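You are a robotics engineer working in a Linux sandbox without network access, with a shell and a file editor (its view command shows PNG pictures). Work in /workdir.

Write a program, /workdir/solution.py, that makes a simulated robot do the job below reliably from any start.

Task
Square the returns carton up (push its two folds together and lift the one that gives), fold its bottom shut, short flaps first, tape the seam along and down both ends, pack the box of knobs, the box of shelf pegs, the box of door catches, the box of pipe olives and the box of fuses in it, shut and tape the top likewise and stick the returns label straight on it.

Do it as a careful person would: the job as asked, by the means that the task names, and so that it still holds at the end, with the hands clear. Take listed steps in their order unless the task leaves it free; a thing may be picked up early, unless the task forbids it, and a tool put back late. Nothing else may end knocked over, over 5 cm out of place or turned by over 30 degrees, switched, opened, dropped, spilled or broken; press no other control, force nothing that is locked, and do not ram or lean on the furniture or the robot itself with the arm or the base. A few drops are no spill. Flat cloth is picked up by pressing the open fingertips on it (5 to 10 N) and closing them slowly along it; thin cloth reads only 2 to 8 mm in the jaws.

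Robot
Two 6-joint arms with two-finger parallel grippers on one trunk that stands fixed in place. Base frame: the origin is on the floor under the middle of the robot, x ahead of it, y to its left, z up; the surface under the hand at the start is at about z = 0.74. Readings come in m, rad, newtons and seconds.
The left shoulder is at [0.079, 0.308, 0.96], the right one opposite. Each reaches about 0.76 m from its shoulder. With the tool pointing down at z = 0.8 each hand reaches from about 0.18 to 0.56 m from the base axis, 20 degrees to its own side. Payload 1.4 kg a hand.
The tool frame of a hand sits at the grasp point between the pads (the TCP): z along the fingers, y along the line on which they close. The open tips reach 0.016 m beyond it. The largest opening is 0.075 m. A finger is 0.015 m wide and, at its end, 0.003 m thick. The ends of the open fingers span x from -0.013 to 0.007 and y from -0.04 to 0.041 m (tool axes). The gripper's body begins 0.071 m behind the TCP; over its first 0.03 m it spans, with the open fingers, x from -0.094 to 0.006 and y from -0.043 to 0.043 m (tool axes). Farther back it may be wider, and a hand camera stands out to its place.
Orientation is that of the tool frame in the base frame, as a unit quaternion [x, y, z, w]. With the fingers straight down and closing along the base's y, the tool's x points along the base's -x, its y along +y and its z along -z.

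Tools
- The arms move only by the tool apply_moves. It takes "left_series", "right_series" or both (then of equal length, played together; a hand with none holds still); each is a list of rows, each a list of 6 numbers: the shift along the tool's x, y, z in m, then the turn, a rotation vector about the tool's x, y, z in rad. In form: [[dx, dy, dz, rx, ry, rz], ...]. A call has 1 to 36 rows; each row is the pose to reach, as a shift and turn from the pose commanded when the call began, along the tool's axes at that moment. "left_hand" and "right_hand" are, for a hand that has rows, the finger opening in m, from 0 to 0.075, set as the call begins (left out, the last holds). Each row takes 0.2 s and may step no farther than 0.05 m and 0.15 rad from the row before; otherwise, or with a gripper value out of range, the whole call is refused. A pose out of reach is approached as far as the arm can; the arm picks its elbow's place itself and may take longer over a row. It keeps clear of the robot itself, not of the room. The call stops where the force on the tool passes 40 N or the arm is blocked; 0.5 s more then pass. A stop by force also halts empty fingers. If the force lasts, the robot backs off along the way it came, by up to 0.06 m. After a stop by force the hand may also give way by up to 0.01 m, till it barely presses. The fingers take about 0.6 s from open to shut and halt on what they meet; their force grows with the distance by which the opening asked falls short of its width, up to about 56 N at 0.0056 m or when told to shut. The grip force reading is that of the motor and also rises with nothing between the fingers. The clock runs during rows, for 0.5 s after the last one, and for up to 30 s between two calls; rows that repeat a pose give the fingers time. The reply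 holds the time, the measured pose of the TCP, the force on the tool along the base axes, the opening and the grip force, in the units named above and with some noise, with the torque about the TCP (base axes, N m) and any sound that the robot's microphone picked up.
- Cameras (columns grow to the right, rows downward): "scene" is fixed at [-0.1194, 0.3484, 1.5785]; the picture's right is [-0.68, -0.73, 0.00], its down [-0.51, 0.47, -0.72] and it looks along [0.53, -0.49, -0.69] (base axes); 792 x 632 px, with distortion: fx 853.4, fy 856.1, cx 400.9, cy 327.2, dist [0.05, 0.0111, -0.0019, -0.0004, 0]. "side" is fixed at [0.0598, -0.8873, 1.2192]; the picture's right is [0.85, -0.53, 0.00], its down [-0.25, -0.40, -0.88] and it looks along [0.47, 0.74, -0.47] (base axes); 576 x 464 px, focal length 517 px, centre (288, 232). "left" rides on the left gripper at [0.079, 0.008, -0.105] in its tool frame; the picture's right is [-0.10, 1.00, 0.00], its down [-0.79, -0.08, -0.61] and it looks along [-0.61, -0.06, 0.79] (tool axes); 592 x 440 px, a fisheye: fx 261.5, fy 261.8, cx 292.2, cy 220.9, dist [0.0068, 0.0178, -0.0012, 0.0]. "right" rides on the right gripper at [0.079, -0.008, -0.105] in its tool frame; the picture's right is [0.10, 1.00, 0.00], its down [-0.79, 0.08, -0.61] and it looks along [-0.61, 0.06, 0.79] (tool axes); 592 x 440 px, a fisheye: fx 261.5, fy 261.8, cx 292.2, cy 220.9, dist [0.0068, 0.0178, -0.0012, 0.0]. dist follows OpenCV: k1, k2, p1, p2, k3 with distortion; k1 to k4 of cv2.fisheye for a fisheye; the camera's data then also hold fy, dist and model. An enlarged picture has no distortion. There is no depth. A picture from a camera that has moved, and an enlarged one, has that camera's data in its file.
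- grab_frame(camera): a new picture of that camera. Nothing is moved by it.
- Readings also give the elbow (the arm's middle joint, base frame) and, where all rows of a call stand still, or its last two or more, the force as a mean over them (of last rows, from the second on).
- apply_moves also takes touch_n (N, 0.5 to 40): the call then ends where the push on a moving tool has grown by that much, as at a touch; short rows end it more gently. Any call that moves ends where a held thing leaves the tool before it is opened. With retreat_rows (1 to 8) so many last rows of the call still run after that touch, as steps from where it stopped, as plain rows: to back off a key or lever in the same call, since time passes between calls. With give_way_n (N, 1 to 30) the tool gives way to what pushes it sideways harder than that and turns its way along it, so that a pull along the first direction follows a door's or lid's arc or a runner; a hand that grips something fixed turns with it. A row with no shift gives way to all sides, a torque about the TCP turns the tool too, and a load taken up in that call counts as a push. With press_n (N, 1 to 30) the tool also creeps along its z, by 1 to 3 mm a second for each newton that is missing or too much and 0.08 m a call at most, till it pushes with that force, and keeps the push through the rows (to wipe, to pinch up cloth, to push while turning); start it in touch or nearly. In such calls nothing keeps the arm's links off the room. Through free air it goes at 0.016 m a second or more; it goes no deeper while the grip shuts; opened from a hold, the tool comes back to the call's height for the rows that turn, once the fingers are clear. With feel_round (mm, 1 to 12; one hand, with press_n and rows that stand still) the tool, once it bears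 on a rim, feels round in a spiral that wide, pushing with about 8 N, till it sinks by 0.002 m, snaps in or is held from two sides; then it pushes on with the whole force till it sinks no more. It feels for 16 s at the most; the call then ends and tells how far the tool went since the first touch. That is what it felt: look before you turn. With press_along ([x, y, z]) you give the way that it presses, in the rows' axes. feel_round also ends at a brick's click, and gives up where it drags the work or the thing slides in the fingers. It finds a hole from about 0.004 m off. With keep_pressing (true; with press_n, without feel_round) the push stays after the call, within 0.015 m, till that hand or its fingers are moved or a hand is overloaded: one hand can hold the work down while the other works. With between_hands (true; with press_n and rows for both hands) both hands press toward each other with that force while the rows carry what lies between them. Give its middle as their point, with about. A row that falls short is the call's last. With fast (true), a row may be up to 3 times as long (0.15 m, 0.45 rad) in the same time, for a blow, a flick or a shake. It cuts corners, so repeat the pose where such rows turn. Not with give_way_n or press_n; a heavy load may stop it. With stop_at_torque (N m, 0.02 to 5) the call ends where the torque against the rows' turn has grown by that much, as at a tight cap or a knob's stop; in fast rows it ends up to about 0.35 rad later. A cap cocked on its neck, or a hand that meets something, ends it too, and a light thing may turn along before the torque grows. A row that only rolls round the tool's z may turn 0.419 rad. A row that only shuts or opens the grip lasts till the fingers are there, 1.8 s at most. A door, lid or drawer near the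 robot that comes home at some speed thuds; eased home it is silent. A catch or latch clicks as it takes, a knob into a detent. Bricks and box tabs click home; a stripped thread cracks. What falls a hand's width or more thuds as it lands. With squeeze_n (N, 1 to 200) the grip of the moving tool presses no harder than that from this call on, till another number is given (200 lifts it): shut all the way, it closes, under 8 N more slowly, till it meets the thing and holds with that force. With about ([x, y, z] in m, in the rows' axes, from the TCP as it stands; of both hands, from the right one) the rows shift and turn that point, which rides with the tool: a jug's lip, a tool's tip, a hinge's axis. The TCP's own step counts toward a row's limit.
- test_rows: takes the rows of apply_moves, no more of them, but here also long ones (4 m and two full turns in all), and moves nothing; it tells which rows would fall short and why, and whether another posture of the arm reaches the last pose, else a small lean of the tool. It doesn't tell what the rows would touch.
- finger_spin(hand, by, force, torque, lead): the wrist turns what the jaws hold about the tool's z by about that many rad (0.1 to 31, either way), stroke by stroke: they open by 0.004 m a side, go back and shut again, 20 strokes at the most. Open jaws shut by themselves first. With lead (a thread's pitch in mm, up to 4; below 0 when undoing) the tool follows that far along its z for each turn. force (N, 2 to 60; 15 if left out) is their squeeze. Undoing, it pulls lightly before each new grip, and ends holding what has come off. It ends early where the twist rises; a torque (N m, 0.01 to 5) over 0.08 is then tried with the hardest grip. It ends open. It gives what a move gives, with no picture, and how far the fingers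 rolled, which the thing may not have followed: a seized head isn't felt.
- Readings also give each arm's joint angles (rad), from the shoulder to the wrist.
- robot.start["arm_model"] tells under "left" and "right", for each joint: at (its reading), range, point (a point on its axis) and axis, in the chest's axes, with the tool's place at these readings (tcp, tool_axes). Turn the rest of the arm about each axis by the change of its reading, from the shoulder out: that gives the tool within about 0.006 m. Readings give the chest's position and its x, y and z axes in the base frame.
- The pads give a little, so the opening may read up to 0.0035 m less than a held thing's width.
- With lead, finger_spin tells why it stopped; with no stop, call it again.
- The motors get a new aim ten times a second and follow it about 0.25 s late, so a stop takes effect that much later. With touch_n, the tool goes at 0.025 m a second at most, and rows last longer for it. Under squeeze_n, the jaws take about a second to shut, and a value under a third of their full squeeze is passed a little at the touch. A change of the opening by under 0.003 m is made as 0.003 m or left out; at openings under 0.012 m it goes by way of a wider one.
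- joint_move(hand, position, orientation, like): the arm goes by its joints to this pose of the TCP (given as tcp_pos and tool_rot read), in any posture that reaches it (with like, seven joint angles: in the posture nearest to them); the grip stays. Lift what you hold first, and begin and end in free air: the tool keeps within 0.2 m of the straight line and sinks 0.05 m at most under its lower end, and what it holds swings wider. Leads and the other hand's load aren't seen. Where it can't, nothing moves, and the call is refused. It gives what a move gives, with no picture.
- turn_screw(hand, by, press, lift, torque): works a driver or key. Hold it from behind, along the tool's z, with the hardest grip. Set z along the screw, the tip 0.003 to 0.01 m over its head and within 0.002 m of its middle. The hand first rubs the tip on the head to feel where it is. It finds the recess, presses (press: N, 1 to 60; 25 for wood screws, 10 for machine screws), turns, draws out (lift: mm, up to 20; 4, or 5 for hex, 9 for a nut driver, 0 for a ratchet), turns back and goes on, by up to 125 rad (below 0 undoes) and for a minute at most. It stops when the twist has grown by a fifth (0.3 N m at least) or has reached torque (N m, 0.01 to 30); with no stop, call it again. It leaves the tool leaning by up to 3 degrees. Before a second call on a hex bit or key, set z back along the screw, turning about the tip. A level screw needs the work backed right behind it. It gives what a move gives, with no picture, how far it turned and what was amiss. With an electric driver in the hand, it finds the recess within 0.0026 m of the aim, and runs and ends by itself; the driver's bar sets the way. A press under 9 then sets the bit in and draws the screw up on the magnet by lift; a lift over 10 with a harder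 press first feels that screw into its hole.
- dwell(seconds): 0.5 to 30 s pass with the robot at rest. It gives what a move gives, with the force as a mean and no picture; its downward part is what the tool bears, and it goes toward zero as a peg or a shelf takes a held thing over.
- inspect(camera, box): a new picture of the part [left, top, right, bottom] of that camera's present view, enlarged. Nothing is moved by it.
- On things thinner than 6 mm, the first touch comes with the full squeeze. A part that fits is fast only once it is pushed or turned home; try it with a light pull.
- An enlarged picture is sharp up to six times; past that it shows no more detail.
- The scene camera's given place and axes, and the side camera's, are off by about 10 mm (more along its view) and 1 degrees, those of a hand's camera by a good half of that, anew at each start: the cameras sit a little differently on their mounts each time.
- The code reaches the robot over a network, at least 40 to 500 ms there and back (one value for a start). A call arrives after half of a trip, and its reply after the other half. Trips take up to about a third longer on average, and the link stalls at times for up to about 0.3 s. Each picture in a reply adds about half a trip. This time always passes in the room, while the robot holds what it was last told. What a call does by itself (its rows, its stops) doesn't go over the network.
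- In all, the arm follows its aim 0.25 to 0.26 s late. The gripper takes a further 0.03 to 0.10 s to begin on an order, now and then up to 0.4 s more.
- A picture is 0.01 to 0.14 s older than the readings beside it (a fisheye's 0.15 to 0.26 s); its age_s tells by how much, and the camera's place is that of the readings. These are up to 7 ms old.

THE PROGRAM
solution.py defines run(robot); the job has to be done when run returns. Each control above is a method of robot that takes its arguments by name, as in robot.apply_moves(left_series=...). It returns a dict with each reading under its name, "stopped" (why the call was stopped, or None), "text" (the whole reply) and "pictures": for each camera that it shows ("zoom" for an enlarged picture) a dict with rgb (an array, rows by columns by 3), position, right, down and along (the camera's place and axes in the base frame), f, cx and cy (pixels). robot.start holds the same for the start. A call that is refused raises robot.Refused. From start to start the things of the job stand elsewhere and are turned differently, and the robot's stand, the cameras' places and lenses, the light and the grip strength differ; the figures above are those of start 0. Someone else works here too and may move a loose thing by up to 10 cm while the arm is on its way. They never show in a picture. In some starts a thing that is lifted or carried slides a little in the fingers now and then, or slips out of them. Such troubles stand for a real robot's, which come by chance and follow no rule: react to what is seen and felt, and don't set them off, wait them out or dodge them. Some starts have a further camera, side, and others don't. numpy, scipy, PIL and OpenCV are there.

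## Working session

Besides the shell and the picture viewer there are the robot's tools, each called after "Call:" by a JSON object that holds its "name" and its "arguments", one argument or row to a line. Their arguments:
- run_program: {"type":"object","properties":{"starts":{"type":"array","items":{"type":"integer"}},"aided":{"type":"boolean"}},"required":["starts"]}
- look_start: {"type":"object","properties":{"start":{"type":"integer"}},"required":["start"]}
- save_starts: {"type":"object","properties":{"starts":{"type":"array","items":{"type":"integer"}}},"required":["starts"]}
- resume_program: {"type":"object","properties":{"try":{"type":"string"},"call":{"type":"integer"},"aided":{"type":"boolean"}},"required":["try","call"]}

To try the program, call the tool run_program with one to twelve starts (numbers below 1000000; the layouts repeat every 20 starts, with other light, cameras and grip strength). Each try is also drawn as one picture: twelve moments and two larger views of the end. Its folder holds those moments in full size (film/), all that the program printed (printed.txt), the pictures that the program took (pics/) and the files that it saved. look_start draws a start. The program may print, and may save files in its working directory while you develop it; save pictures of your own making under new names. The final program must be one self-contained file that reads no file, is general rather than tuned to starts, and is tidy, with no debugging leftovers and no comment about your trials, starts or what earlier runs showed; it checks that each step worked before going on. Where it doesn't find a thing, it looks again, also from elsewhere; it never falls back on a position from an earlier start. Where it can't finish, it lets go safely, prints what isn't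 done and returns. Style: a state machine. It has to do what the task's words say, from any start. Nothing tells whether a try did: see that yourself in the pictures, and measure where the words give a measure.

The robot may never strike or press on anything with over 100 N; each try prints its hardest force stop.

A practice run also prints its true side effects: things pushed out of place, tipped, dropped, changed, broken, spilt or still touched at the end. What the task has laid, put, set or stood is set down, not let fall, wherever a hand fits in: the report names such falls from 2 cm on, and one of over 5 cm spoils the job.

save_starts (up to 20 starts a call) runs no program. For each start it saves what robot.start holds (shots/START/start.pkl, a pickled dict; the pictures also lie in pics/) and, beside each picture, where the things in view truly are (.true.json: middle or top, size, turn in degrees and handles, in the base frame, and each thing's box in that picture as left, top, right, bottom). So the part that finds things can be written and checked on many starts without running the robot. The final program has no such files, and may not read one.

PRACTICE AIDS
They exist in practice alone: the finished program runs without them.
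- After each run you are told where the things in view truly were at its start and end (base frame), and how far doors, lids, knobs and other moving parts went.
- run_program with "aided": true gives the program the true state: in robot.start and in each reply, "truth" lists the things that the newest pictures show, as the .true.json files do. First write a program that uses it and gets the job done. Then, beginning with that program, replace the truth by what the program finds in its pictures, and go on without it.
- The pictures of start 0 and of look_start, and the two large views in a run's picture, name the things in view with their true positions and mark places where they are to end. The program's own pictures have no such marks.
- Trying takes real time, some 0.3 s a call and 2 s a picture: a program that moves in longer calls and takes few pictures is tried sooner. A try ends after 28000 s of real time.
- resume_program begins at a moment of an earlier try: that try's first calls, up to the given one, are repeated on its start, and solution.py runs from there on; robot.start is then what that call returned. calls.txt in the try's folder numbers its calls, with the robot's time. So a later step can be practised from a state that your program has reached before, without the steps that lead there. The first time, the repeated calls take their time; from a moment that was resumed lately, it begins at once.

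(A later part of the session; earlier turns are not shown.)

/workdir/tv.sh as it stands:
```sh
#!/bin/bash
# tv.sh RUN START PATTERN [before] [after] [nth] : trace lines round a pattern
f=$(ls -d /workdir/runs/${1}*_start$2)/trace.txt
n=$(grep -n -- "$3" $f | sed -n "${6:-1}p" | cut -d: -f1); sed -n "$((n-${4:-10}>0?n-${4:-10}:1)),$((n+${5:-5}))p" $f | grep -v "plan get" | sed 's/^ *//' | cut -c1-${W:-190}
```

```bash
cd /workdir; cat src/g_bench.py
```

```text
# ----------------------------------------------------------------------------
# What all steps share: looking, making way, picking up and putting down.
# ----------------------------------------------------------------------------
SURE = 0.66


class Moved(Trouble):
    """A thing is not where it was when the step was planned."""


def best(score, why, least=0.0):
    """The index of the best of some choices, if that is good enough."""
    k = int(np.argmax(score))
    note(f"  plan {why}: {score[k]:.4f} ({int((score > least).sum())} of {len(score)})")  # DEV
    if score[k] < least:
        raise Trouble(f"the arms can't {why}")
    return k


def hovering(T, by=0.06):
    """A tool drawn off its work, half up and half back."""
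    return shifted(T, times(by, unit(Z - axis(T, 2))))


def over(T, by):
    """The same, but in the plane of the jaws."""
    up = Z - times(axis(T, 1) @ Z, axis(T, 1))
    return shifted(T, times(by, unit(up - axis(T, 2))))


def gazes(target, distances):
    """Tool poses from which a hand's camera has a point in plain sight, beside the fingers."""
    azimuth, height, roll, far = choices(rad(np.arange(0, 360, 20)), rad([28, 42, 56, 70, 84]),
                                         rad(np.arange(0, 360, 30)), distances)
    ray = aimed(azimuth, math.pi / 2 - height, roll)
    return pose(target - times(far, ray[..., 2]), ray @ rot(X, rad(-22))) @ inv(HAND_CAMERA)


def downward(Q, poses):
    """The worth of looking from above."""
    return 3 * along(poses @ HAND_CAMERA, rot(X, rad(22))[:, 2]) @ -Z


class Bench(Motion):
    """The robot at its bench, and what it knows of the things there."""

    def __init__(self, robot):
        super().__init__(robot)
        self.things = {}
        self.holding = {}
        self.taken_from = {}

    @property
    def carton(self):
        return self.eyes.carton

    def whim(self, shape):
        """A little chance for the scores of some choices, so that a step that failed is tried another way."""
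        tries = self.tries[self.state]
        return 0.002 * min(tries, 3) * np.random.default_rng(tries).random(shape)

    def enter(self, name, thing):
        """Notes where a thing lies."""
        self.things[name] = thing
        self.room[name] = thing.bounds()

    def screens(self, *but):
        """What may hide a thing from a camera."""
        return self.blocks((*FIXTURES, "card", "unseen", *but))

    def swept(self, hand, poses, width=0.0):
        """The balls of an arm in all of some poses."""
        middles, radii = self.arms[hand].balls(self.arms[hand].linkage.inverse(poses.reshape(-1, 4, 4))[0], width)
        return middles.reshape(-1, 3), np.tile(radii, len(middles))

    def vantage(self, hand, target, other, distances=(0.3, 0.38, 0.46), worth=None, solid=()):
        """A pose near the present one from which to look at a point, clear of the other arm's balls.
        Where there is none, the hand's parking pose."""
        arm = self.arms[hand]
        poses = gazes(target, distances)
        room = self.rate(hand, poses, arm.width, solid=solid, held=arm.held, other=other and (other[0], other[1] + 0.012))
        poses, room = poses[room > 0.01, 0], room[room > 0.01]
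        if not len(poses):
            return PARKED[hand]
        Q = arm.linkage.inverse(poses)[0]
        score = 60 * np.minimum(room, 0.03) - 0.5 * joint_distance(Q, arm.joints) + 0.8 * axis(poses, 2) @ -Z
        score += 3 * np.minimum(SIDE[hand] * (origin(poses)[:, 1] - target[1]), 0.2)
        return poses[np.argmax(score + (worth(Q, poses) if worth else 0))]

    def approach(self, hand, poses, width=None, margin=0.025, sweep=()):
        """Takes a hand to the first of some poses. Before that, the other arm gets out of the way of all
        of them, and of the blocks that the work will sweep through."""
        arm, idle, poses = self.arms[hand], self.arms[OTHER[hand]], poses.reshape(-1, 4, 4)
        widest, sweep = max(arm.width, width or 0), [(T, half + 0.02) for T, half in sweep]
        way = self.way(hand, poses[0], widest, None, margin / 2)
        middles, radii = self.swept(hand, poses if way is None else chained(arm.linkage.forward(way[::-3]), poses), widest)
        if gaps_of(idle.balls(), [*self.blocks(FIXTURES), *sweep], other=(middles, radii + 0.015)) < 0.01:
            aside = self.vantage(idle.hand, origin(self.carton.T), (middles, radii + 0.012), solid=sweep)
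            blocked = self.ways({idle.hand: aside}, {idle.hand: idle.width}, margin) is None
            self.travel(PARKED if blocked else {idle.hand: aside})
        self.travel({hand: poses[0]}, None if width is None else {hand: width}, margin)

    def retreat(self, hands):
        """Draws some hands off their work, each the way that is the freest and keeps off the other arm."""
        paths = {}
        for arm in map(self.arms.get, hands):
            T, other = arm.goal, self.arms[OTHER[arm.hand]]
            home, away = (unit(way * (1, 1, 0)) for way in (SHOULDER[arm.hand] - origin(T), origin(T) - origin(other.goal)))
            ways = chained(hovering(T), backed(T, 0.05), raised(T, 0.06), shifted(T, 0.04 * (Z + [home, away])), raised(T, 0.02))
            apart = off_balls(*arm.balls(arm.linkage.inverse(ways)[0]), *other.balls())
            score = np.minimum(self.rate(arm.hand, ways[:, None], arm.width, held=arm.held), 0.02) + 0.5 * np.minimum(apart, 0.035)
            paths[arm.hand] = ways[np.argmax(score)]
        if paths:
            self.move(paths, speed=0.12)

    def make_way(self, hand, blocks):
        """Parks an arm if it is in one of some blocks."""
        if gaps_of(self.arms[hand].balls(), blocks) < 0:
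            self.travel({hand: PARKED[hand]})

    def face(self, hand, points, normal, least):
        """Takes a hand's camera to where it sees some points of a surface, near enough to its normal (a cosine)."""
        def worth(Q, poses):
            eyes = origin(poses @ HAND_CAMERA)
            return 10 * (np.minimum(unit(eyes - middle) @ normal, least) - screened(eyes[:, None], points, self.carton.blocks()).mean(1))

        middle = points.mean(0)
        self.travel({hand: self.vantage(hand, middle, self.arms[OTHER[hand]].balls(), (0.22, 0.28, 0.36), worth)})

    def stand_back(self, hands=HANDS):
        """Takes hands to where they see the carton."""
        def worth(Q, poses):
            """The arm is not to hide the carton from the scene camera."""
            middles, radii = self.arms[hand].balls(Q)
            return 300 * self.whim(len(Q)) - 2.5 * behind(origin(self.eyes.fixed["scene"].T), points, middles, radii).mean(-1)

        target, points, goals = origin(self.carton.T), corners(self.carton.blocks()[1::3] + self.carton.blocks()[::3]), {}
        for hand in hands:
            other = OTHER[hand]
            balls = self.swept(other, goals[other], OPEN) if other in goals else self.arms[other].balls()
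            goals[hand] = self.vantage(hand, target, balls, worth=worth)
        self.travel(goals)

    def views(self, P, hands=HANDS):
        """New views of some points, from the fixed cameras and from the hands that face them."""
        views = [self.eyes.take(name, P) for name in self.eyes.fixed]
        for arm in map(self.arms.get, hands):
            rays = unit(at(inv(arm.linkage.camera(arm.joints)), P))
            if np.mean((rays[:, 2] > 0.55) & (rays[:, 1] < 0.3)) > 0.15:
                views.append(self.eyes.take(arm.hand))
        return views

    def shapes(self):
        """The shapes that the carton may have come to."""
        return [self.carton]

    def watch(self, hands=HANDS, sure=0.68):
        """Looks at the carton. Where too little of its outline is as expected, searches for it, also in other shapes."""
        views, others = self.views(corners(self.carton.blocks()), hands), self.screens("carton")
        fit = self.eyes.fit(views, others)
        self.show("watch", views, fit)  # DEV
        if fit.share < sure:
            views = [self.eyes.take(name) for name in self.eyes.fixed] + [view for view in views if view.camera in HANDS]
            fit = self.seek(views, others, self.shapes(), fit)
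        fit = self.unfold(views, others, fit)
        if fit.share < 0.5 or fit.count < 40:
            raise Trouble("the carton isn't seen")
        self.eyes.believe(fit)
        for view, T in zip(views, fit.cameras):
            view.T = T
        self.views_seen = views

    def seek(self, views, others, shapes, fit):
        """The best fit of the carton in any of some shapes, anywhere near."""
        known = self.eyes.carton, self.eyes.cov.copy()
        for shape, reach, turn in [(shape, *how) for how in ((0.14, 36), (0.2, 88)) for shape in shapes]:
            if turn > 36 and fit.share > 0.65:
                break
            tilt = 0.08 if np.abs(Z @ shape.T[:3, :3]).max() < 0.99 else 0.004
            loose = carton_doubt(0.01, 0.06, 0.1, dict.fromkeys(range(4), 0.15), height=0.003 + 0.1 * tilt, tilt=tilt)
            for guess in search(views[-3:], shape, reach, rad(np.arange(-turn, turn + 1, 4)), 3):
                self.eyes.expect(guess, loose)
                trial = self.eyes.fit(views, others, starts=(16, 4))
                if trial.evidence > fit.evidence + 10:
                    fit, known = trial, (guess, self.eyes.cov.copy())
            if fit.share > 0.85:
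                break
        self.eyes.carton, self.eyes.cov = known
        self.show("seek", views, fit)  # DEV
        return fit

    def unfold(self, views, others, fit):
        """A better fit, where one of the upper flaps stands otherwise than it was thought to."""
        met, carton = np.concatenate(fit.met), fit.thing
        for side in range(4):
            own = met[fit.part == 3 * side + 1]
            if len(own) < 6 or np.mean(own > 0.3) > 0.7:
                continue
            angles = rad(np.arange(-20, 116 if self.state > State.STAND else 32, 4))
            scores = [sum(evidence(Outline(view, carton.folded([side], angle), others).met(1.5)) for view in views)
                      for angle in angles]
            carton = carton.folded([side], angles[int(np.argmax(scores))])
        if max(abs(angle - fit.thing.flaps[key]) for key, angle in carton.flaps.items()) < rad(6):
            return fit
        known = self.eyes.carton, self.eyes.cov.copy()
        self.eyes.expect(carton, carton_doubt(0.004, 0.03, 0.03, dict.fromkeys(range(4), 0.06), height=0.002))
        trial = self.eyes.fit(views, others, starts=(8, 1))
        self.show("unfold", views, trial)  # DEV
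        if trial.evidence > fit.evidence + 5:
            return trial
        self.eyes.carton, self.eyes.cov = known
        return fit

    def confirm_carton(self, hands=HANDS):
        """Looks at the carton once more before touching it."""
        before = self.carton.T
        self.eyes.loosen(carton_doubt(0.003, 0.015, 0.005))
        self.watch(hands)
        distance, angle = gap(before, self.carton.T)
        if distance > 0.02 or angle > 0.15:
            raise Moved("the carton has moved")

    def find(self, name):
        """Searches the table for a thing, from one place after another."""
        thing, hunch, likely = self.things[name], None, None
        middle = at(thing.T, thing.heart)
        self.room.pop(name, None)
        for reach, offset in ((0.15, NOWHERE), (0.2, 0.05 * X), (0.2, -0.05 * X), (0.7, 0.15 * Y), (0.7, -0.15 * Y), (0.7, 0.1 * X)):
            target = at(hunch.T, hunch.heart) if hunch else middle + offset
            hand = "left" if target[1] > -0.1 else "right"
            self.make_way(OTHER[hand], [block(pose(target + 0.2 * Z), 0.2, 0.2, 0.4)])
            self.travel({hand: self.vantage(hand, target, self.arms[OTHER[hand]].balls(), (0.24, 0.3, 0.38), downward)})
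            views = [self.eyes.take(camera) for camera in (*self.eyes.fixed, hand)]
            spans = [np.clip(middle[i] + vec(-reach, reach), *limits) for i, limits in enumerate(self.table)]
            found, merit = self.eyes.locate(thing.postures(), views, *spans, self.screens())
            self.show("find " + name, views, self.eyes.last)  # DEV
            again = found and hunch and gap(found.T, hunch.T)[0] < 0.012
            if merit > SURE and (again or np.array_equal(found.size, thing.postures()[0].size)):
                return self.enter(name, found)
            hunch, likely = (None, found) if again else (found, likely)
        self.enter(name, likely or thing)
        if not likely:
            raise Trouble(f"the {name} can't be found")

    def confirm(self, name, hand):
        """Looks at a thing from close by, before it is touched or after it has been put down."""
        thing = self.things[name]
        views = self.views(corners(thing.bounds()), [hand])
        fit = self.eyes.refine(thing, views, doubt(0.005, 0.1, 0.003), self.screens(name), starts=(30, 4, 1))
        self.show("confirm " + name, views, fit)  # DEV
        if fit.merit > 0.58:
            self.enter(name, fit.thing.placed(level(fit.thing.T, origin(thing.T)[2])))
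        else:
            self.find(name)
        distance, angle = gap(thing.T, self.things[name].T)
        return distance < 0.02 and angle < 0.3

    def grasp(self, hand, name, grip, opening, skew=0.0, squeeze=None):
        """Grips a thing with the tool at a pose in the thing's frame; a skewed grip turns it into line."""
        def place():
            return self.things[name].T @ pose(R=rot(Z, skew)) @ grip

        self.approach(hand, chained(over(place(), 0.07), place()), opening)
        arm = self.arms[hand]
        if not self.confirm(name, hand) or arm.linkage.inverse(over(place(), vec(0.04, 0)))[1].min() < 0:
            raise Moved(f"the {name} isn't where it was thought to be")
        thing = self.things[name]
        self.taken_from.setdefault(name, thing.T)
        self.move({hand: over(place(), 0.04)})
        self.settle(hand)
        self.move({hand: place()}, speed=0.07)
        self.settle(hand)
        off = self.off_course(hand)
        if off[2] > 0.008 or abs(off @ axis(arm.goal, 1)) > 0.01 or norm(off) > 0.016:
            self.move({hand: over(place(), 0.05)})
            raise Trouble(f"the {hand} hand doesn't get down round the {name}")
        self.grip({hand: 0}, squeeze_n=squeeze or thing.squeeze)
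        across, size = np.abs(axis(grip, 1)), 2 * thing.bounds()[0][1]
        if not size[np.argmax(across)] - 0.008 < arm.width < across @ size + 0.008:
            raise Trouble(f"the {hand} hand has missed the {name}")
        balls = thing.balls()
        arm.take(thing.weight, at(inv(grip), thing.middle), np.column_stack([at(inv(grip), balls[:, :3]), balls[:, 3]]))
        self.holding[hand] = name, grip, arm.width
        del self.room[name]

    def pick(self, hand, name, grip, opening, skew=0.0):
        self.grasp(hand, name, grip, opening, skew)
        self.move({hand: over(self.arms[hand].goal, 0.05)})
        self.check_hold(hand)

    def check_hold(self, hand):
        name, _, width = self.holding[hand]
        if self.arms[hand].width < width - self.things[name].play:
            raise Slipped(f"the {name} has slipped in the {hand} hand")

    def release(self, hand, place, opening):
        """Opens the hand where the thing that it holds has come to rest."""
        name = self.holding.pop(hand)[0]
        self.arms[hand].let_go()
        self.grip({hand: opening})
        self.enter(name, self.things[name].placed(place))

    def put(self, hand, place, opening):
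        """Carries what a hand holds to a place on the table and leaves it there."""
        T = place @ self.holding[hand][1]
        self.approach(hand, chained(over(T, 0.05), T), margin=0.018)
        self.check_hold(hand)
        self.move({hand: chained(raised(T, 0.02), raised(T, 0.008))})
        self.leave(hand, place, opening)

    def leave(self, hand, place, opening):
        name, grip, _ = self.holding[hand]
        self.move({hand: raised(place @ grip, -0.003)}, speed=0.04)
        self.release(hand, place, opening)
        self.move({hand: over(place @ grip, vec(0.03, 0.07))}, speed=0.15, hold=1)
        self.confirm(name, hand)

    def room_at(self, thing, places, but=(), also=()):
        """How far a thing would be from everything else at some places; below zero also where it overhangs."""
        P = at(places[:, None], spread(thing.placed(pose()).bounds()))
        foot, (low, high) = P[:, -25:, :2], np.transpose(self.table)
        room = np.minimum(foot - low, high - foot).min((1, 2)) - 0.005
        on = room > 0
        room[on] = off_blocks(P[on], [*self.blocks((*FIXTURES, *but)), *also]).min(1)
        return room
```

```bash
cd /workdir; cat src/m_job.py; cat tmp/g6.py; cat rv.py; grep -E "!!!|  tape |label off|checkpoint|CHECK" runs/073_start268/trace.txt | head -50
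```

```text
# ----------------------------------------------------------------------------
# The job.
# ----------------------------------------------------------------------------
class State(enum.IntEnum):
    (SURVEY, CLEAR, SQUARE, STAND, BOTTOM_SHORT, BOTTOM_LONG, BOTTOM_TAPE, TURN, PACK,
     TOP_SHORT, TOP_LONG, TOP_TAPE, STOW, PEEL, LAY, PRESS, DONE) = range(17)


AIMS = ("find the things", "make room for the carton", "square the carton up", "stand it on end",
        "fold the bottom's short flaps", "fold the bottom's long flaps", "tape the bottom", "turn the carton over",
        "pack the boxes", "fold the top's short flaps", "fold the top's long flaps", "tape the top",
        "put the tape gun back", "peel the label off", "lay it on the carton", "press it on")
TRIES = 8


class Job(Labelling):
    """Each state's step returns the state to go to, or None for the next one. A step that meets trouble is
    backed out of and tried again from what is seen then."""

    def __init__(self, robot):
        super().__init__(robot)
        self.mishaps = Trouble, robot.Refused, ValueError, LookupError
        self.state = State.SURVEY
        self.tries = dict.fromkeys(State, 0)
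        self.packed, self.taped = {}, None
        self.label_is, self.label_plan = "fed", None

    @property
    def site(self):
        return self.top_site if self.state >= State.TURN else self.bottom_site

    def steps(self):
        return {State.SURVEY: self.survey, State.CLEAR: self.clear, State.SQUARE: self.square, State.STAND: self.stand,
                State.BOTTOM_SHORT: self.fold_short, State.BOTTOM_LONG: self.fold_long, State.BOTTOM_TAPE: self.seal,
                State.TURN: self.turn, State.PACK: self.pack_next,
                State.TOP_SHORT: self.fold_short, State.TOP_LONG: self.fold_long, State.TOP_TAPE: self.seal,
                State.STOW: self.stow_gun, State.PEEL: self.peel_label, State.LAY: self.lay_label, State.PRESS: self.press_label}

    def run(self):
        troubled = False
        while self.state is not State.DONE:
            if self.checkpoint(): return  # DEV
            try:
                self.state = self.fall_back() if troubled else self.steps()[self.state]() or State(self.state + 1)
                troubled = False
            except self.mishaps as trouble:
                print(f"While trying to {AIMS[self.state]}: {trouble}.")
                note("!!! TROUBLE", self.state.name, trouble, *([] if isinstance(trouble, Trouble) else [__import__("traceback").format_exc()]))  # DEV
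                self.tries[self.state] += 1
                self.back_off()
                if self.tries[self.state] >= TRIES:
                    return self.give_up()
                troubled = True
        self.checkpoint()  # DEV
        print("The carton is packed, taped and labelled.")

    def fall_back(self):
        """Looks at the carton after some trouble, and gives the state that suits it."""
        self.set_down()
        if self.state is not State.SURVEY:
            self.eyes.loosen(carton_doubt(0.008, 0.06, 0.04, dict.fromkeys(range(4), 0.1)))
            self.stand_back()
            self.watch(sure=0.8)
        if self.state in (State.SQUARE, State.STAND) and not self.on_end() and self.carton.corner < rad(78):
            return State.CLEAR if self.carton.corner < rad(45) else State.SQUARE
        if self.state in (State.STAND, State.BOTTOM_SHORT, State.BOTTOM_LONG):
            return max(self.state, State.BOTTOM_SHORT) if self.on_end() else State.STAND
        if self.state in (State.BOTTOM_TAPE, State.TOP_TAPE) and self.least(LONG) < 38:
            return State(self.state - 1)
        if self.state >= State.PEEL:
            return {"fed": State.PEEL, "held": State.LAY, "laid": State.PRESS}[self.label_is]
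        return self.state

    def clear(self):
        self.bottom_site, self.top_site = self.choose_site(BOTTOM_SITES, 0.16), self.choose_site(TOP_SITES, 0.1)
        self.make_room(self.keep_out() + self.berth(), open_carton(self.top_site))

    def seal(self):
        if self.taped is not self.state:
            self.tape()
        if not self.check_tape():
            self.taped = None
            if self.tries[self.state] < 2:
                raise Trouble("the tape has gaps")
            print("The tape may still have gaps.")

    def turn(self):
        if self.least(LONG) > 70:
            self.eyes.expect(self.carton.folded(range(4), SHUT).upended(), carton_doubt(0.003, 0.015))
        if not self.on_end():
            self.turn_over()
        if not self.on_end():
            raise Trouble("the carton isn't upright")

    def pack_next(self):
        waiting = [name for name in BOXES if name not in self.packed]
        if waiting:
            self.centre()
            if not self.over_carton(waiting[0]) and self.out_of_reach(waiting[0]):
                self.draw_off(waiting[0])
            self.pack(waiting[0])
            if waiting[0] not in self.packed:
                raise Trouble(f"the {waiting[0]} isn't in the carton")
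            self.tries[self.state] = 0
            return State.PACK

    def back_off(self):
        """Takes the load off both hands and sets down what they hold."""
        for step in (self.ease_off, self.set_down):
            try:
                step()
            except self.mishaps as trouble:
                note("!!! in recovery", step.__name__, trouble)  # DEV
                print(f"While backing off: {trouble}.")

    def give_up(self):
        with contextlib.suppress(*self.mishaps):
            self.travel(PARKED)
        print("Not done:", "; ".join(AIMS[self.state:]) + ".")

    def ease_off(self):
        self.move({hand: arm.now for hand, arm in self.arms.items()})
        empty = [hand for hand in HANDS if hand not in self.holding and not (hand == "left" and self.label_is == "held")]
        self.grip({hand: max(self.arms[hand].width, 0.03) for hand in empty if self.arms[hand].width > 0.0009} or {"left": self.arms["left"].width})
        self.retreat([hand for hand, arm in self.arms.items() if gaps_of(arm.balls(), self.blocks()) < 0.02])

    def set_down(self):
        """Puts back what is still between the fingers, and looks for what isn't."""
        for hand, (name, grip, width) in list(self.holding.items()):
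            arm = self.arms[hand]
            self.grip({hand: 0}, hold=5)
            if arm.width > 0.012:
                self.holding[hand] = name, grip, arm.width
                self.put(hand, self.things[name].T, min(OPEN, width + 0.028))
            else:
                del self.holding[hand]
                arm.let_go()
                self.things[name] = self.things[name].placed(level(arm.now @ inv(grip), origin(self.things[name].T)[2]))
                self.find(name)


def run(robot):
    Job(robot).run()
import sys; sys.path.insert(0,'/workdir/tmp')
from dbg import *
for i in (6,12):
    j=load(i); gun=j.things[GUN]; arm=j.arms['right']
    print(i,'gun',origin(gun.T).round(3),deg(yaw_of(axis(gun.T,0))).round(),'handle',at(gun.T,HANDLE).round(3),'table',j.table)
    for name,rob in (('new',j.room['robot']),('old',[block(pose((0.03, 0, 0.6)), 0.265, 0.92, 0.6), block(pose((-0.05, 0, 1.2)), 0.1, 0.1, 1)])):
        j.room['robot']=rob
        place, lean, side, cant = choices((-0.195, -0.235, -0.275), rad([-34, -22, -10, 0, 10, 22, 34, 46]), (1, -1), rad([0, -12, -28, -42, -54, 12, 28, 42]))
        grips = handle_grip(place, lean, side, cant)
        picks = j.rate_handle(gun.T @ grips)
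        picks[gaps_of(arm.balls(arm.linkage.inverse(gun.T @ grips[:, 0])[0], 0.02), [], gripped=gun.bounds()) < -0.008] = -1
        k=np.argsort(-picks)[:6]
        pl,w=j.resting_places()
        print(name,len(pl),(picks>0.003).sum(),[(round(picks[a],4),place[a,0],round(deg(lean[a,0])),side[a,0],round(deg(cant[a,0]))) for a in k])
        print('   room at', j.room_at(gun, gun.T[None], [GUN]), [(origin(p).round(2)[:2].tolist(), round(deg(yaw_of(axis(p,0))))) for p in pl[np.argsort(-w)[:4]]])
"""review helpers: from rv import *; job,views,fit=see('051',5,'0036')"""
import sys,os,glob,pickle
sys.path.insert(0,'/workdir')
exec(''.join(open(f).read() for f in sorted(glob.glob('/workdir/src/*.py'))))
def note(*a): print(*a)
class R0:
    Refused=Exception
def rundir(run,start): return glob.glob(f'/workdir/runs/{run}*_start{start}')[0]
def see(run,start,call,k=0):
    f=sorted(glob.glob(f'{rundir(run,start)}/see/{int(call):04d}_*.pkl'))[k]
    d=pickle.load(open(f,'rb'));job=revive(d['job'],R0());views=unplain(d['views'])
    for v,im in zip(views,d['images']):
        v.rgb=cv2.imdecode(im,1);v.tone=np.log(cv2.GaussianBlur(v.rgb.astype(np.float32),(0,0),0.7)+8)@TONES
        R=pickle.load(open('/workdir/tmp/tones.pkl','rb'))
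        v.tone-=v.cast if hasattr(v,'cast') else (R[start,v.camera]['kraft']-KRAFT_TONE)*(0,1,1) if (start,v.camera) in R else 0
    return job,views,unplain(d['fit'])
def cp(run,start,call): return revive(pickle.load(open(glob.glob(f'{rundir(run,start)}/cp_{int(call):04d}_*')[0],'rb'))['job'],R0())
def tile(ims,cols,w=520,out='/workdir/tmp/a.png'):
    ims=[cv2.resize(i,(w,int(w*ims[0].shape[0]/ims[0].shape[1])),interpolation=cv2.INTER_AREA if i.shape[1]>w else cv2.INTER_CUBIC) for i in ims]
    ims+=[0*ims[0]]*(-len(ims)%cols)
    cv2.imwrite(out,np.vstack([np.hstack(ims[i:i+cols]) for i in range(0,len(ims),cols)])[:,:,::-1])
def mark(im,uv,c=(0,255,0),s=1,o=(0,0),r=2):
    for p in np.reshape(uv,(-1,2)): cv2.circle(im,tuple((((p-o+0.5)*s-0.5)*16).astype(int).tolist()),int(16*r),c,-1,cv2.LINE_AA,4)
def pic(run,start,call):
    d=rundir(run,start);calls=[int(l.split()[0]) for l in open(d+'/calls.txt') if 'grab_frame' in l or 'inspect' in l]
    fs=sorted(glob.glob(d+'/pics/*.png'),key=lambda f:int(os.path.basename(f).split('_')[0]))[-len(calls):]
    return cv2.imread(fs[calls.index(call)])[:,:,::-1].copy()
  tape ?55555667788888888888888889999999999999999999999999999999999
  tape 9999999999
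  tape 9999999999
!!! TROUBLE TOP_TAPE stopped in row 11 (right hand): the held thing left the tool
!!! TROUBLE TOP_TAPE the arms can't shift the gun
!!! TROUBLE TOP_TAPE the arms can't shift the gun
!!! TROUBLE TOP_TAPE the arms can't shift the gun
!!! TROUBLE TOP_TAPE the arms can't shift the gun
!!! TROUBLE TOP_TAPE the arms can't shift the gun
!!! TROUBLE TOP_TAPE the arms can't shift the gun
!!! TROUBLE TOP_TAPE the arms can't shift the gun
```

```bash
cd /workdir; ls runs/073_start268/ ; ls runs/073_start268/see | tail -20; W=200 ./tv.sh 073 268 "held thing left" 14 40 | cut -c1-220
```

```text
calls.txt
cp_0000_SURVEY.pkl
cp_0039_CLEAR.pkl
cp_0095_SQUARE.pkl
cp_0116_STAND.pkl
cp_0138_BOTTOM_SHORT.pkl
cp_0188_BOTTOM_LONG.pkl
cp_0233_BOTTOM_TAPE.pkl
cp_0359_TURN.pkl
cp_0385_PACK.pkl
cp_0405_PACK.pkl
cp_0428_PACK.pkl
cp_0457_PACK.pkl
cp_0479_PACK.pkl
cp_0525_PACK.pkl
cp_0525_TOP_SHORT.pkl
cp_0590_TOP_LONG.pkl
cp_0636_TOP_TAPE.pkl
cp_0679_TOP_TAPE.pkl
cp_0684_TOP_TAPE.pkl
cp_0689_TOP_TAPE.pkl
cp_0694_TOP_TAPE.pkl
cp_0699_TOP_TAPE.pkl
cp_0704_TOP_TAPE.pkl
cp_0709_TOP_TAPE.pkl
cp_0714_TOP_TAPE.pkl
cp_0719_TOP_TAPE.pkl
cp_0724_TOP_TAPE.pkl
cp_0729_TOP_TAPE.pkl
cp_0734_TOP_TAPE.pkl
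cp_0739_TOP_TAPE.pkl
cp_0744_TOP_TAPE.pkl
film
film.png
pics
printed.txt
see
solution.py
survey.pkl
trace.txt
0704_196_watch.jpg
0704_196_watch.pkl
0707_198_watch.jpg
0707_198_watch.pkl
0714_200_watch.jpg
0714_200_watch.pkl
0717_202_watch.jpg
0717_202_watch.pkl
0724_204_watch.jpg
0724_204_watch.pkl
0727_206_watch.jpg
0727_206_watch.pkl
0734_208_watch.jpg
0734_208_watch.pkl
0737_210_watch.jpg
0737_210_watch.pkl
0744_212_watch.jpg
0744_212_watch.pkl
0747_214_watch.jpg
0747_214_watch.pkl
see watch [655] sc+le+ri share 0.86 m 0.86 n 455 0.93/0.77/0.87 p [ 0.471 -0.157  0.792] wall [ 0.408 -0.217  0.792] yaw -48.7 up 1.00 corner 92 flaps [91, 48, 89, 50] TRUE [0.536, -0.098, 0.792] yaw 
taping [105] [35] 0.016 | 0.016 [-0.07  0.  ] [ 0.42 -0.   -0.91] | 0.018 [-0.04   0.064] [ 0.6  -0.74 -0.31] | 0.016 [-0.05   0.048] [ 0.59 -0.73 -0.34]
[657] t=804.2 r p=[566,-324,918] e=[0,0,0] a=0 F=[-4,0,0] w=54
[659] t=808.3 r p=[468,-658,839] e=[-2,-2,3] a=1 q=0.78/0.76 F=[-1,1,1] w=54
see confirm tape gun [661] sc+ri share 0.83 m 0.83 n 103 0.83 p [ 0.521 -0.615  0.77 ] yaw 28.4 TRUE [0.517, -0.61, 0.769] 28.0 0
[662] t=809.6 r p=[476,-653,809] e=[0,-1,3] a=0 q=0.81/0.83 F=[-1,1,1] w=54
[663] t=810.6 r p=[476,-652,803] e=[0,0,-3] a=0 q=0.83/0.83 F=[0,-1,0] w=54
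[664] t=811.6 r p=[475,-652,806] e=[-1,0,0] a=0 q=0.81/0.81 F=[2,-2,-1] w=54
[665] t=812.8 r p=[480,-649,766] e=[-3,0,-1] a=0 F=[-1,1,0] w=54
[666] t=813.8 r p=[483,-648,766] e=[1,1,-1] a=0 F=[0,0,1] w=54
[667] t=815.3 r p=[484,-648,765] e=[1,1,-2] a=0 q=0.84/0.84 F=[-4,3,0] w=22/56
[668] t=816.7 r p=[475,-649,809] e=[1,4,-7] a=0 q=0.83/0.78 F=[-2,2,-5] w=22/56
taping [105] [35] 0.016 | 0.016 [-0.07  0.  ] [ 0.42 -0.   -0.91] | 0.018 [-0.04   0.064] [ 0.6  -0.74 -0.31] | 0.016 [-0.05   0.048] [ 0.59 -0.73 -0.34]
plan tape the carton where it stands: 0.0218 (1 of 1)
[670] t=820.2 r p=[575,-557,946] e=[0,0,0] a=0 F=[0,-1,0] w=0 | stopped: stopped in row 11 (right hand): the held thing left the tool; the commanded pose is now the measured one
!!! TROUBLE TOP_TAPE stopped in row 11 (right hand): the held thing left the tool
[673] t=822.6 l p=[407,122,990] e=[0,-1,0] a=0 F=[3,0,0] w=0 r p=[582,-546,960] e=[4,5,11] a=3 F=[-1,1,0] w=0
[674] t=823.8 l p=[407,122,990] e=[0,0,0] a=0 F=[0,0,-1] w=0
[675] t=825.6 r p=[581,-547,963] e=[3,4,14] a=3 F=[1,0,0] w=0
[677] t=828.2 r p=[507,-499,880] e=[-2,2,-4] a=1 F=[1,-1,-1] w=0
see find tape gun [679] sc+ri share 0.94 m 0.94 n 78 0.94 p [ 0.723 -0.545  0.771] yaw 103.9 TRUE [0.717, -0.551, 0.769] 103.0 0
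=== TOP_TAPE call 679 t=828.2 real 1551
[681] t=830.9 l p=[282,-33,1047] e=[-2,-1,-2] a=0 F=[-1,1,-2] w=0 r p=[452,-263,942] e=[-1,-2,-1] a=0 F=[2,-2,0] w=0
see watch [684] sc+le+ri share 0.97 m 0.97 n 509 0.97/0.96/0.97 p [ 0.471 -0.157  0.793] wall [ 0.409 -0.217  0.793] yaw -48.5 up 1.00 corner 92 flaps [92, 48, 89, 50] TRUE [0.536, -0.098, 0.792] yaw 
=== TOP_TAPE call 684 t=830.9 real 1558
see watch [687] sc+le+ri share 0.97 m 0.97 n 508 0.98/0.96/0.96 p [ 0.471 -0.157  0.793] wall [ 0.409 -0.217  0.793] yaw -48.5 up 1.00 corner 92 flaps [92, 48, 89, 50] TRUE [0.536, -0.098, 0.792] yaw 
taping [105] [35] 0.016 | 0.018 [-0.07  0.  ] [ 0.5  -0.   -0.87] | 0.019 [-0.04   0.064] [ 0.68 -0.6  -0.42] | 0.016 [-0.05   0.048] [ 0.59 -0.74 -0.34]
plan shift the gun: -1.0000 (0 of 1)
!!! TROUBLE TOP_TAPE the arms can't shift the gun
[688] t=833.4 l p=[281,-33,1047] e=[-1,-1,0] a=0 F=[0,0,1] w=0 r p=[451,-263,941] e=[-1,0,-1] a=0 F=[0,0,0] w=0
[689] t=834.6 l p=[281,-33,1047] e=[-1,-1,0] a=0 F=[0,-1,0] w=0
=== TOP_TAPE call 689 t=834.6 real 1566
[691] t=835.9 l p=[284,-33,1049] e=[-1,-1,0] a=0 F=[-1,2,-2] w=0 r p=[440,-255,945] e=[-2,0,-1] a=0 F=[2,-2,0] w=0
see watch [694] sc+le+ri share 0.96 m 0.96 n 509 0.97/0.96/0.96 p [ 0.471 -0.157  0.793] wall [ 0.409 -0.217  0.793] yaw -48.5 up 1.00 corner 92 flaps [93, 48, 89, 50] TRUE [0.536, -0.098, 0.792] yaw 
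=== TOP_TAPE call 694 t=835.9 real 1572
see watch [697] sc+le+ri share 0.96 m 0.96 n 509 0.98/0.96/0.95 p [ 0.471 -0.157  0.793] wall [ 0.409 -0.217  0.793] yaw -48.5 up 1.00 corner 92 flaps [93, 48, 89, 50] TRUE [0.536, -0.098, 0.792] yaw 
taping [105] [35] 0.017 | 0.018 [-0.07  0.  ] [ 0.5  -0.   -0.87] | 0.017 [-0.04   0.064] [ 0.59 -0.74 -0.31] | 0.016 [-0.05   0.048] [ 0.59 -0.74 -0.34]
plan shift the gun: -1.0000 (0 of 1)
!!! TROUBLE TOP_TAPE the arms can't shift the gun
[698] t=838.3 l p=[283,-33,1049] e=[-1,0,0] a=0 F=[-1,2,-2] w=0 r p=[440,-255,945] e=[0,0,0] a=0 F=[1,0,1] w=0
[699] t=839.5 l p=[283,-33,1049] e=[-1,-1,0] a=0 F=[-1,2,-1] w=0
=== TOP_TAPE call 699 t=839.5 real 1580
[701] t=842.4 l p=[270,-59,1049] e=[0,-1,-1] a=0 F=[1,-2,2] w=0 r p=[442,-255,946] e=[-1,0,0] a=0 F=[-2,0,-1] w=0
see watch [704] sc+le+ri share 0.96 m 0.96 n 513 0.98/0.94/0.97 p [ 0.471 -0.157  0.793] wall [ 0.409 -0.217  0.793] yaw -48.4 up 1.00 corner 92 flaps [93, 48, 89, 49] TRUE [0.536, -0.098, 0.792] yaw 
=== TOP_TAPE call 704 t=842.4 real 1588
see watch [707] sc+le+ri share 0.96 m 0.96 n 513 0.97/0.94/0.97 p [ 0.471 -0.157  0.793] wall [ 0.409 -0.217  0.793] yaw -48.4 up 1.00 corner 92 flaps [93, 48, 89, 49] TRUE [0.536, -0.098, 0.792] yaw 
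taping [105] [35] 0.016 | 0.018 [-0.07  0.  ] [ 0.5  -0.   -0.87] | 0.019 [-0.04   0.064] [ 0.71 -0.63 -0.31] | 0.016 [-0.05   0.048] [ 0.59 -0.74 -0.34]
plan shift the gun: -1.0000 (0 of 1)
!!! TROUBLE TOP_TAPE the arms can't shift the gun
[708] t=844.9 l p=[269,-58,1048] e=[0,1,-1] a=0 F=[0,1,-2] w=0 r p=[442,-255,946] e=[0,0,0] a=0 F=[0,-1,0] w=0
[709] t=846.1 l p=[269,-58,1048] e=[0,1,-1] a=0 F=[-1,2,-3] w=0
=== TOP_TAPE call 709 t=846.1 real 1596
[711] t=849.8 l p=[303,-17,1053] e=[0,-1,-1] a=0 F=[-1,1,-2] w=0 r p=[359,-280,996] e=[-2,1,0] a=0 F=[0,0,0] w=0
see watch [714] sc+le+ri share 0.97 m 0.97 n 477 0.98/0.96/0.98 p [ 0.471 -0.157  0.793] wall [ 0.409 -0.217  0.793] yaw -48.5 up 1.00 corner 92 flaps [93, 49, 89, 49] TRUE [0.536, -0.098, 0.792] yaw 
=== TOP_TAPE call 714 t=849.8 real 1603
```

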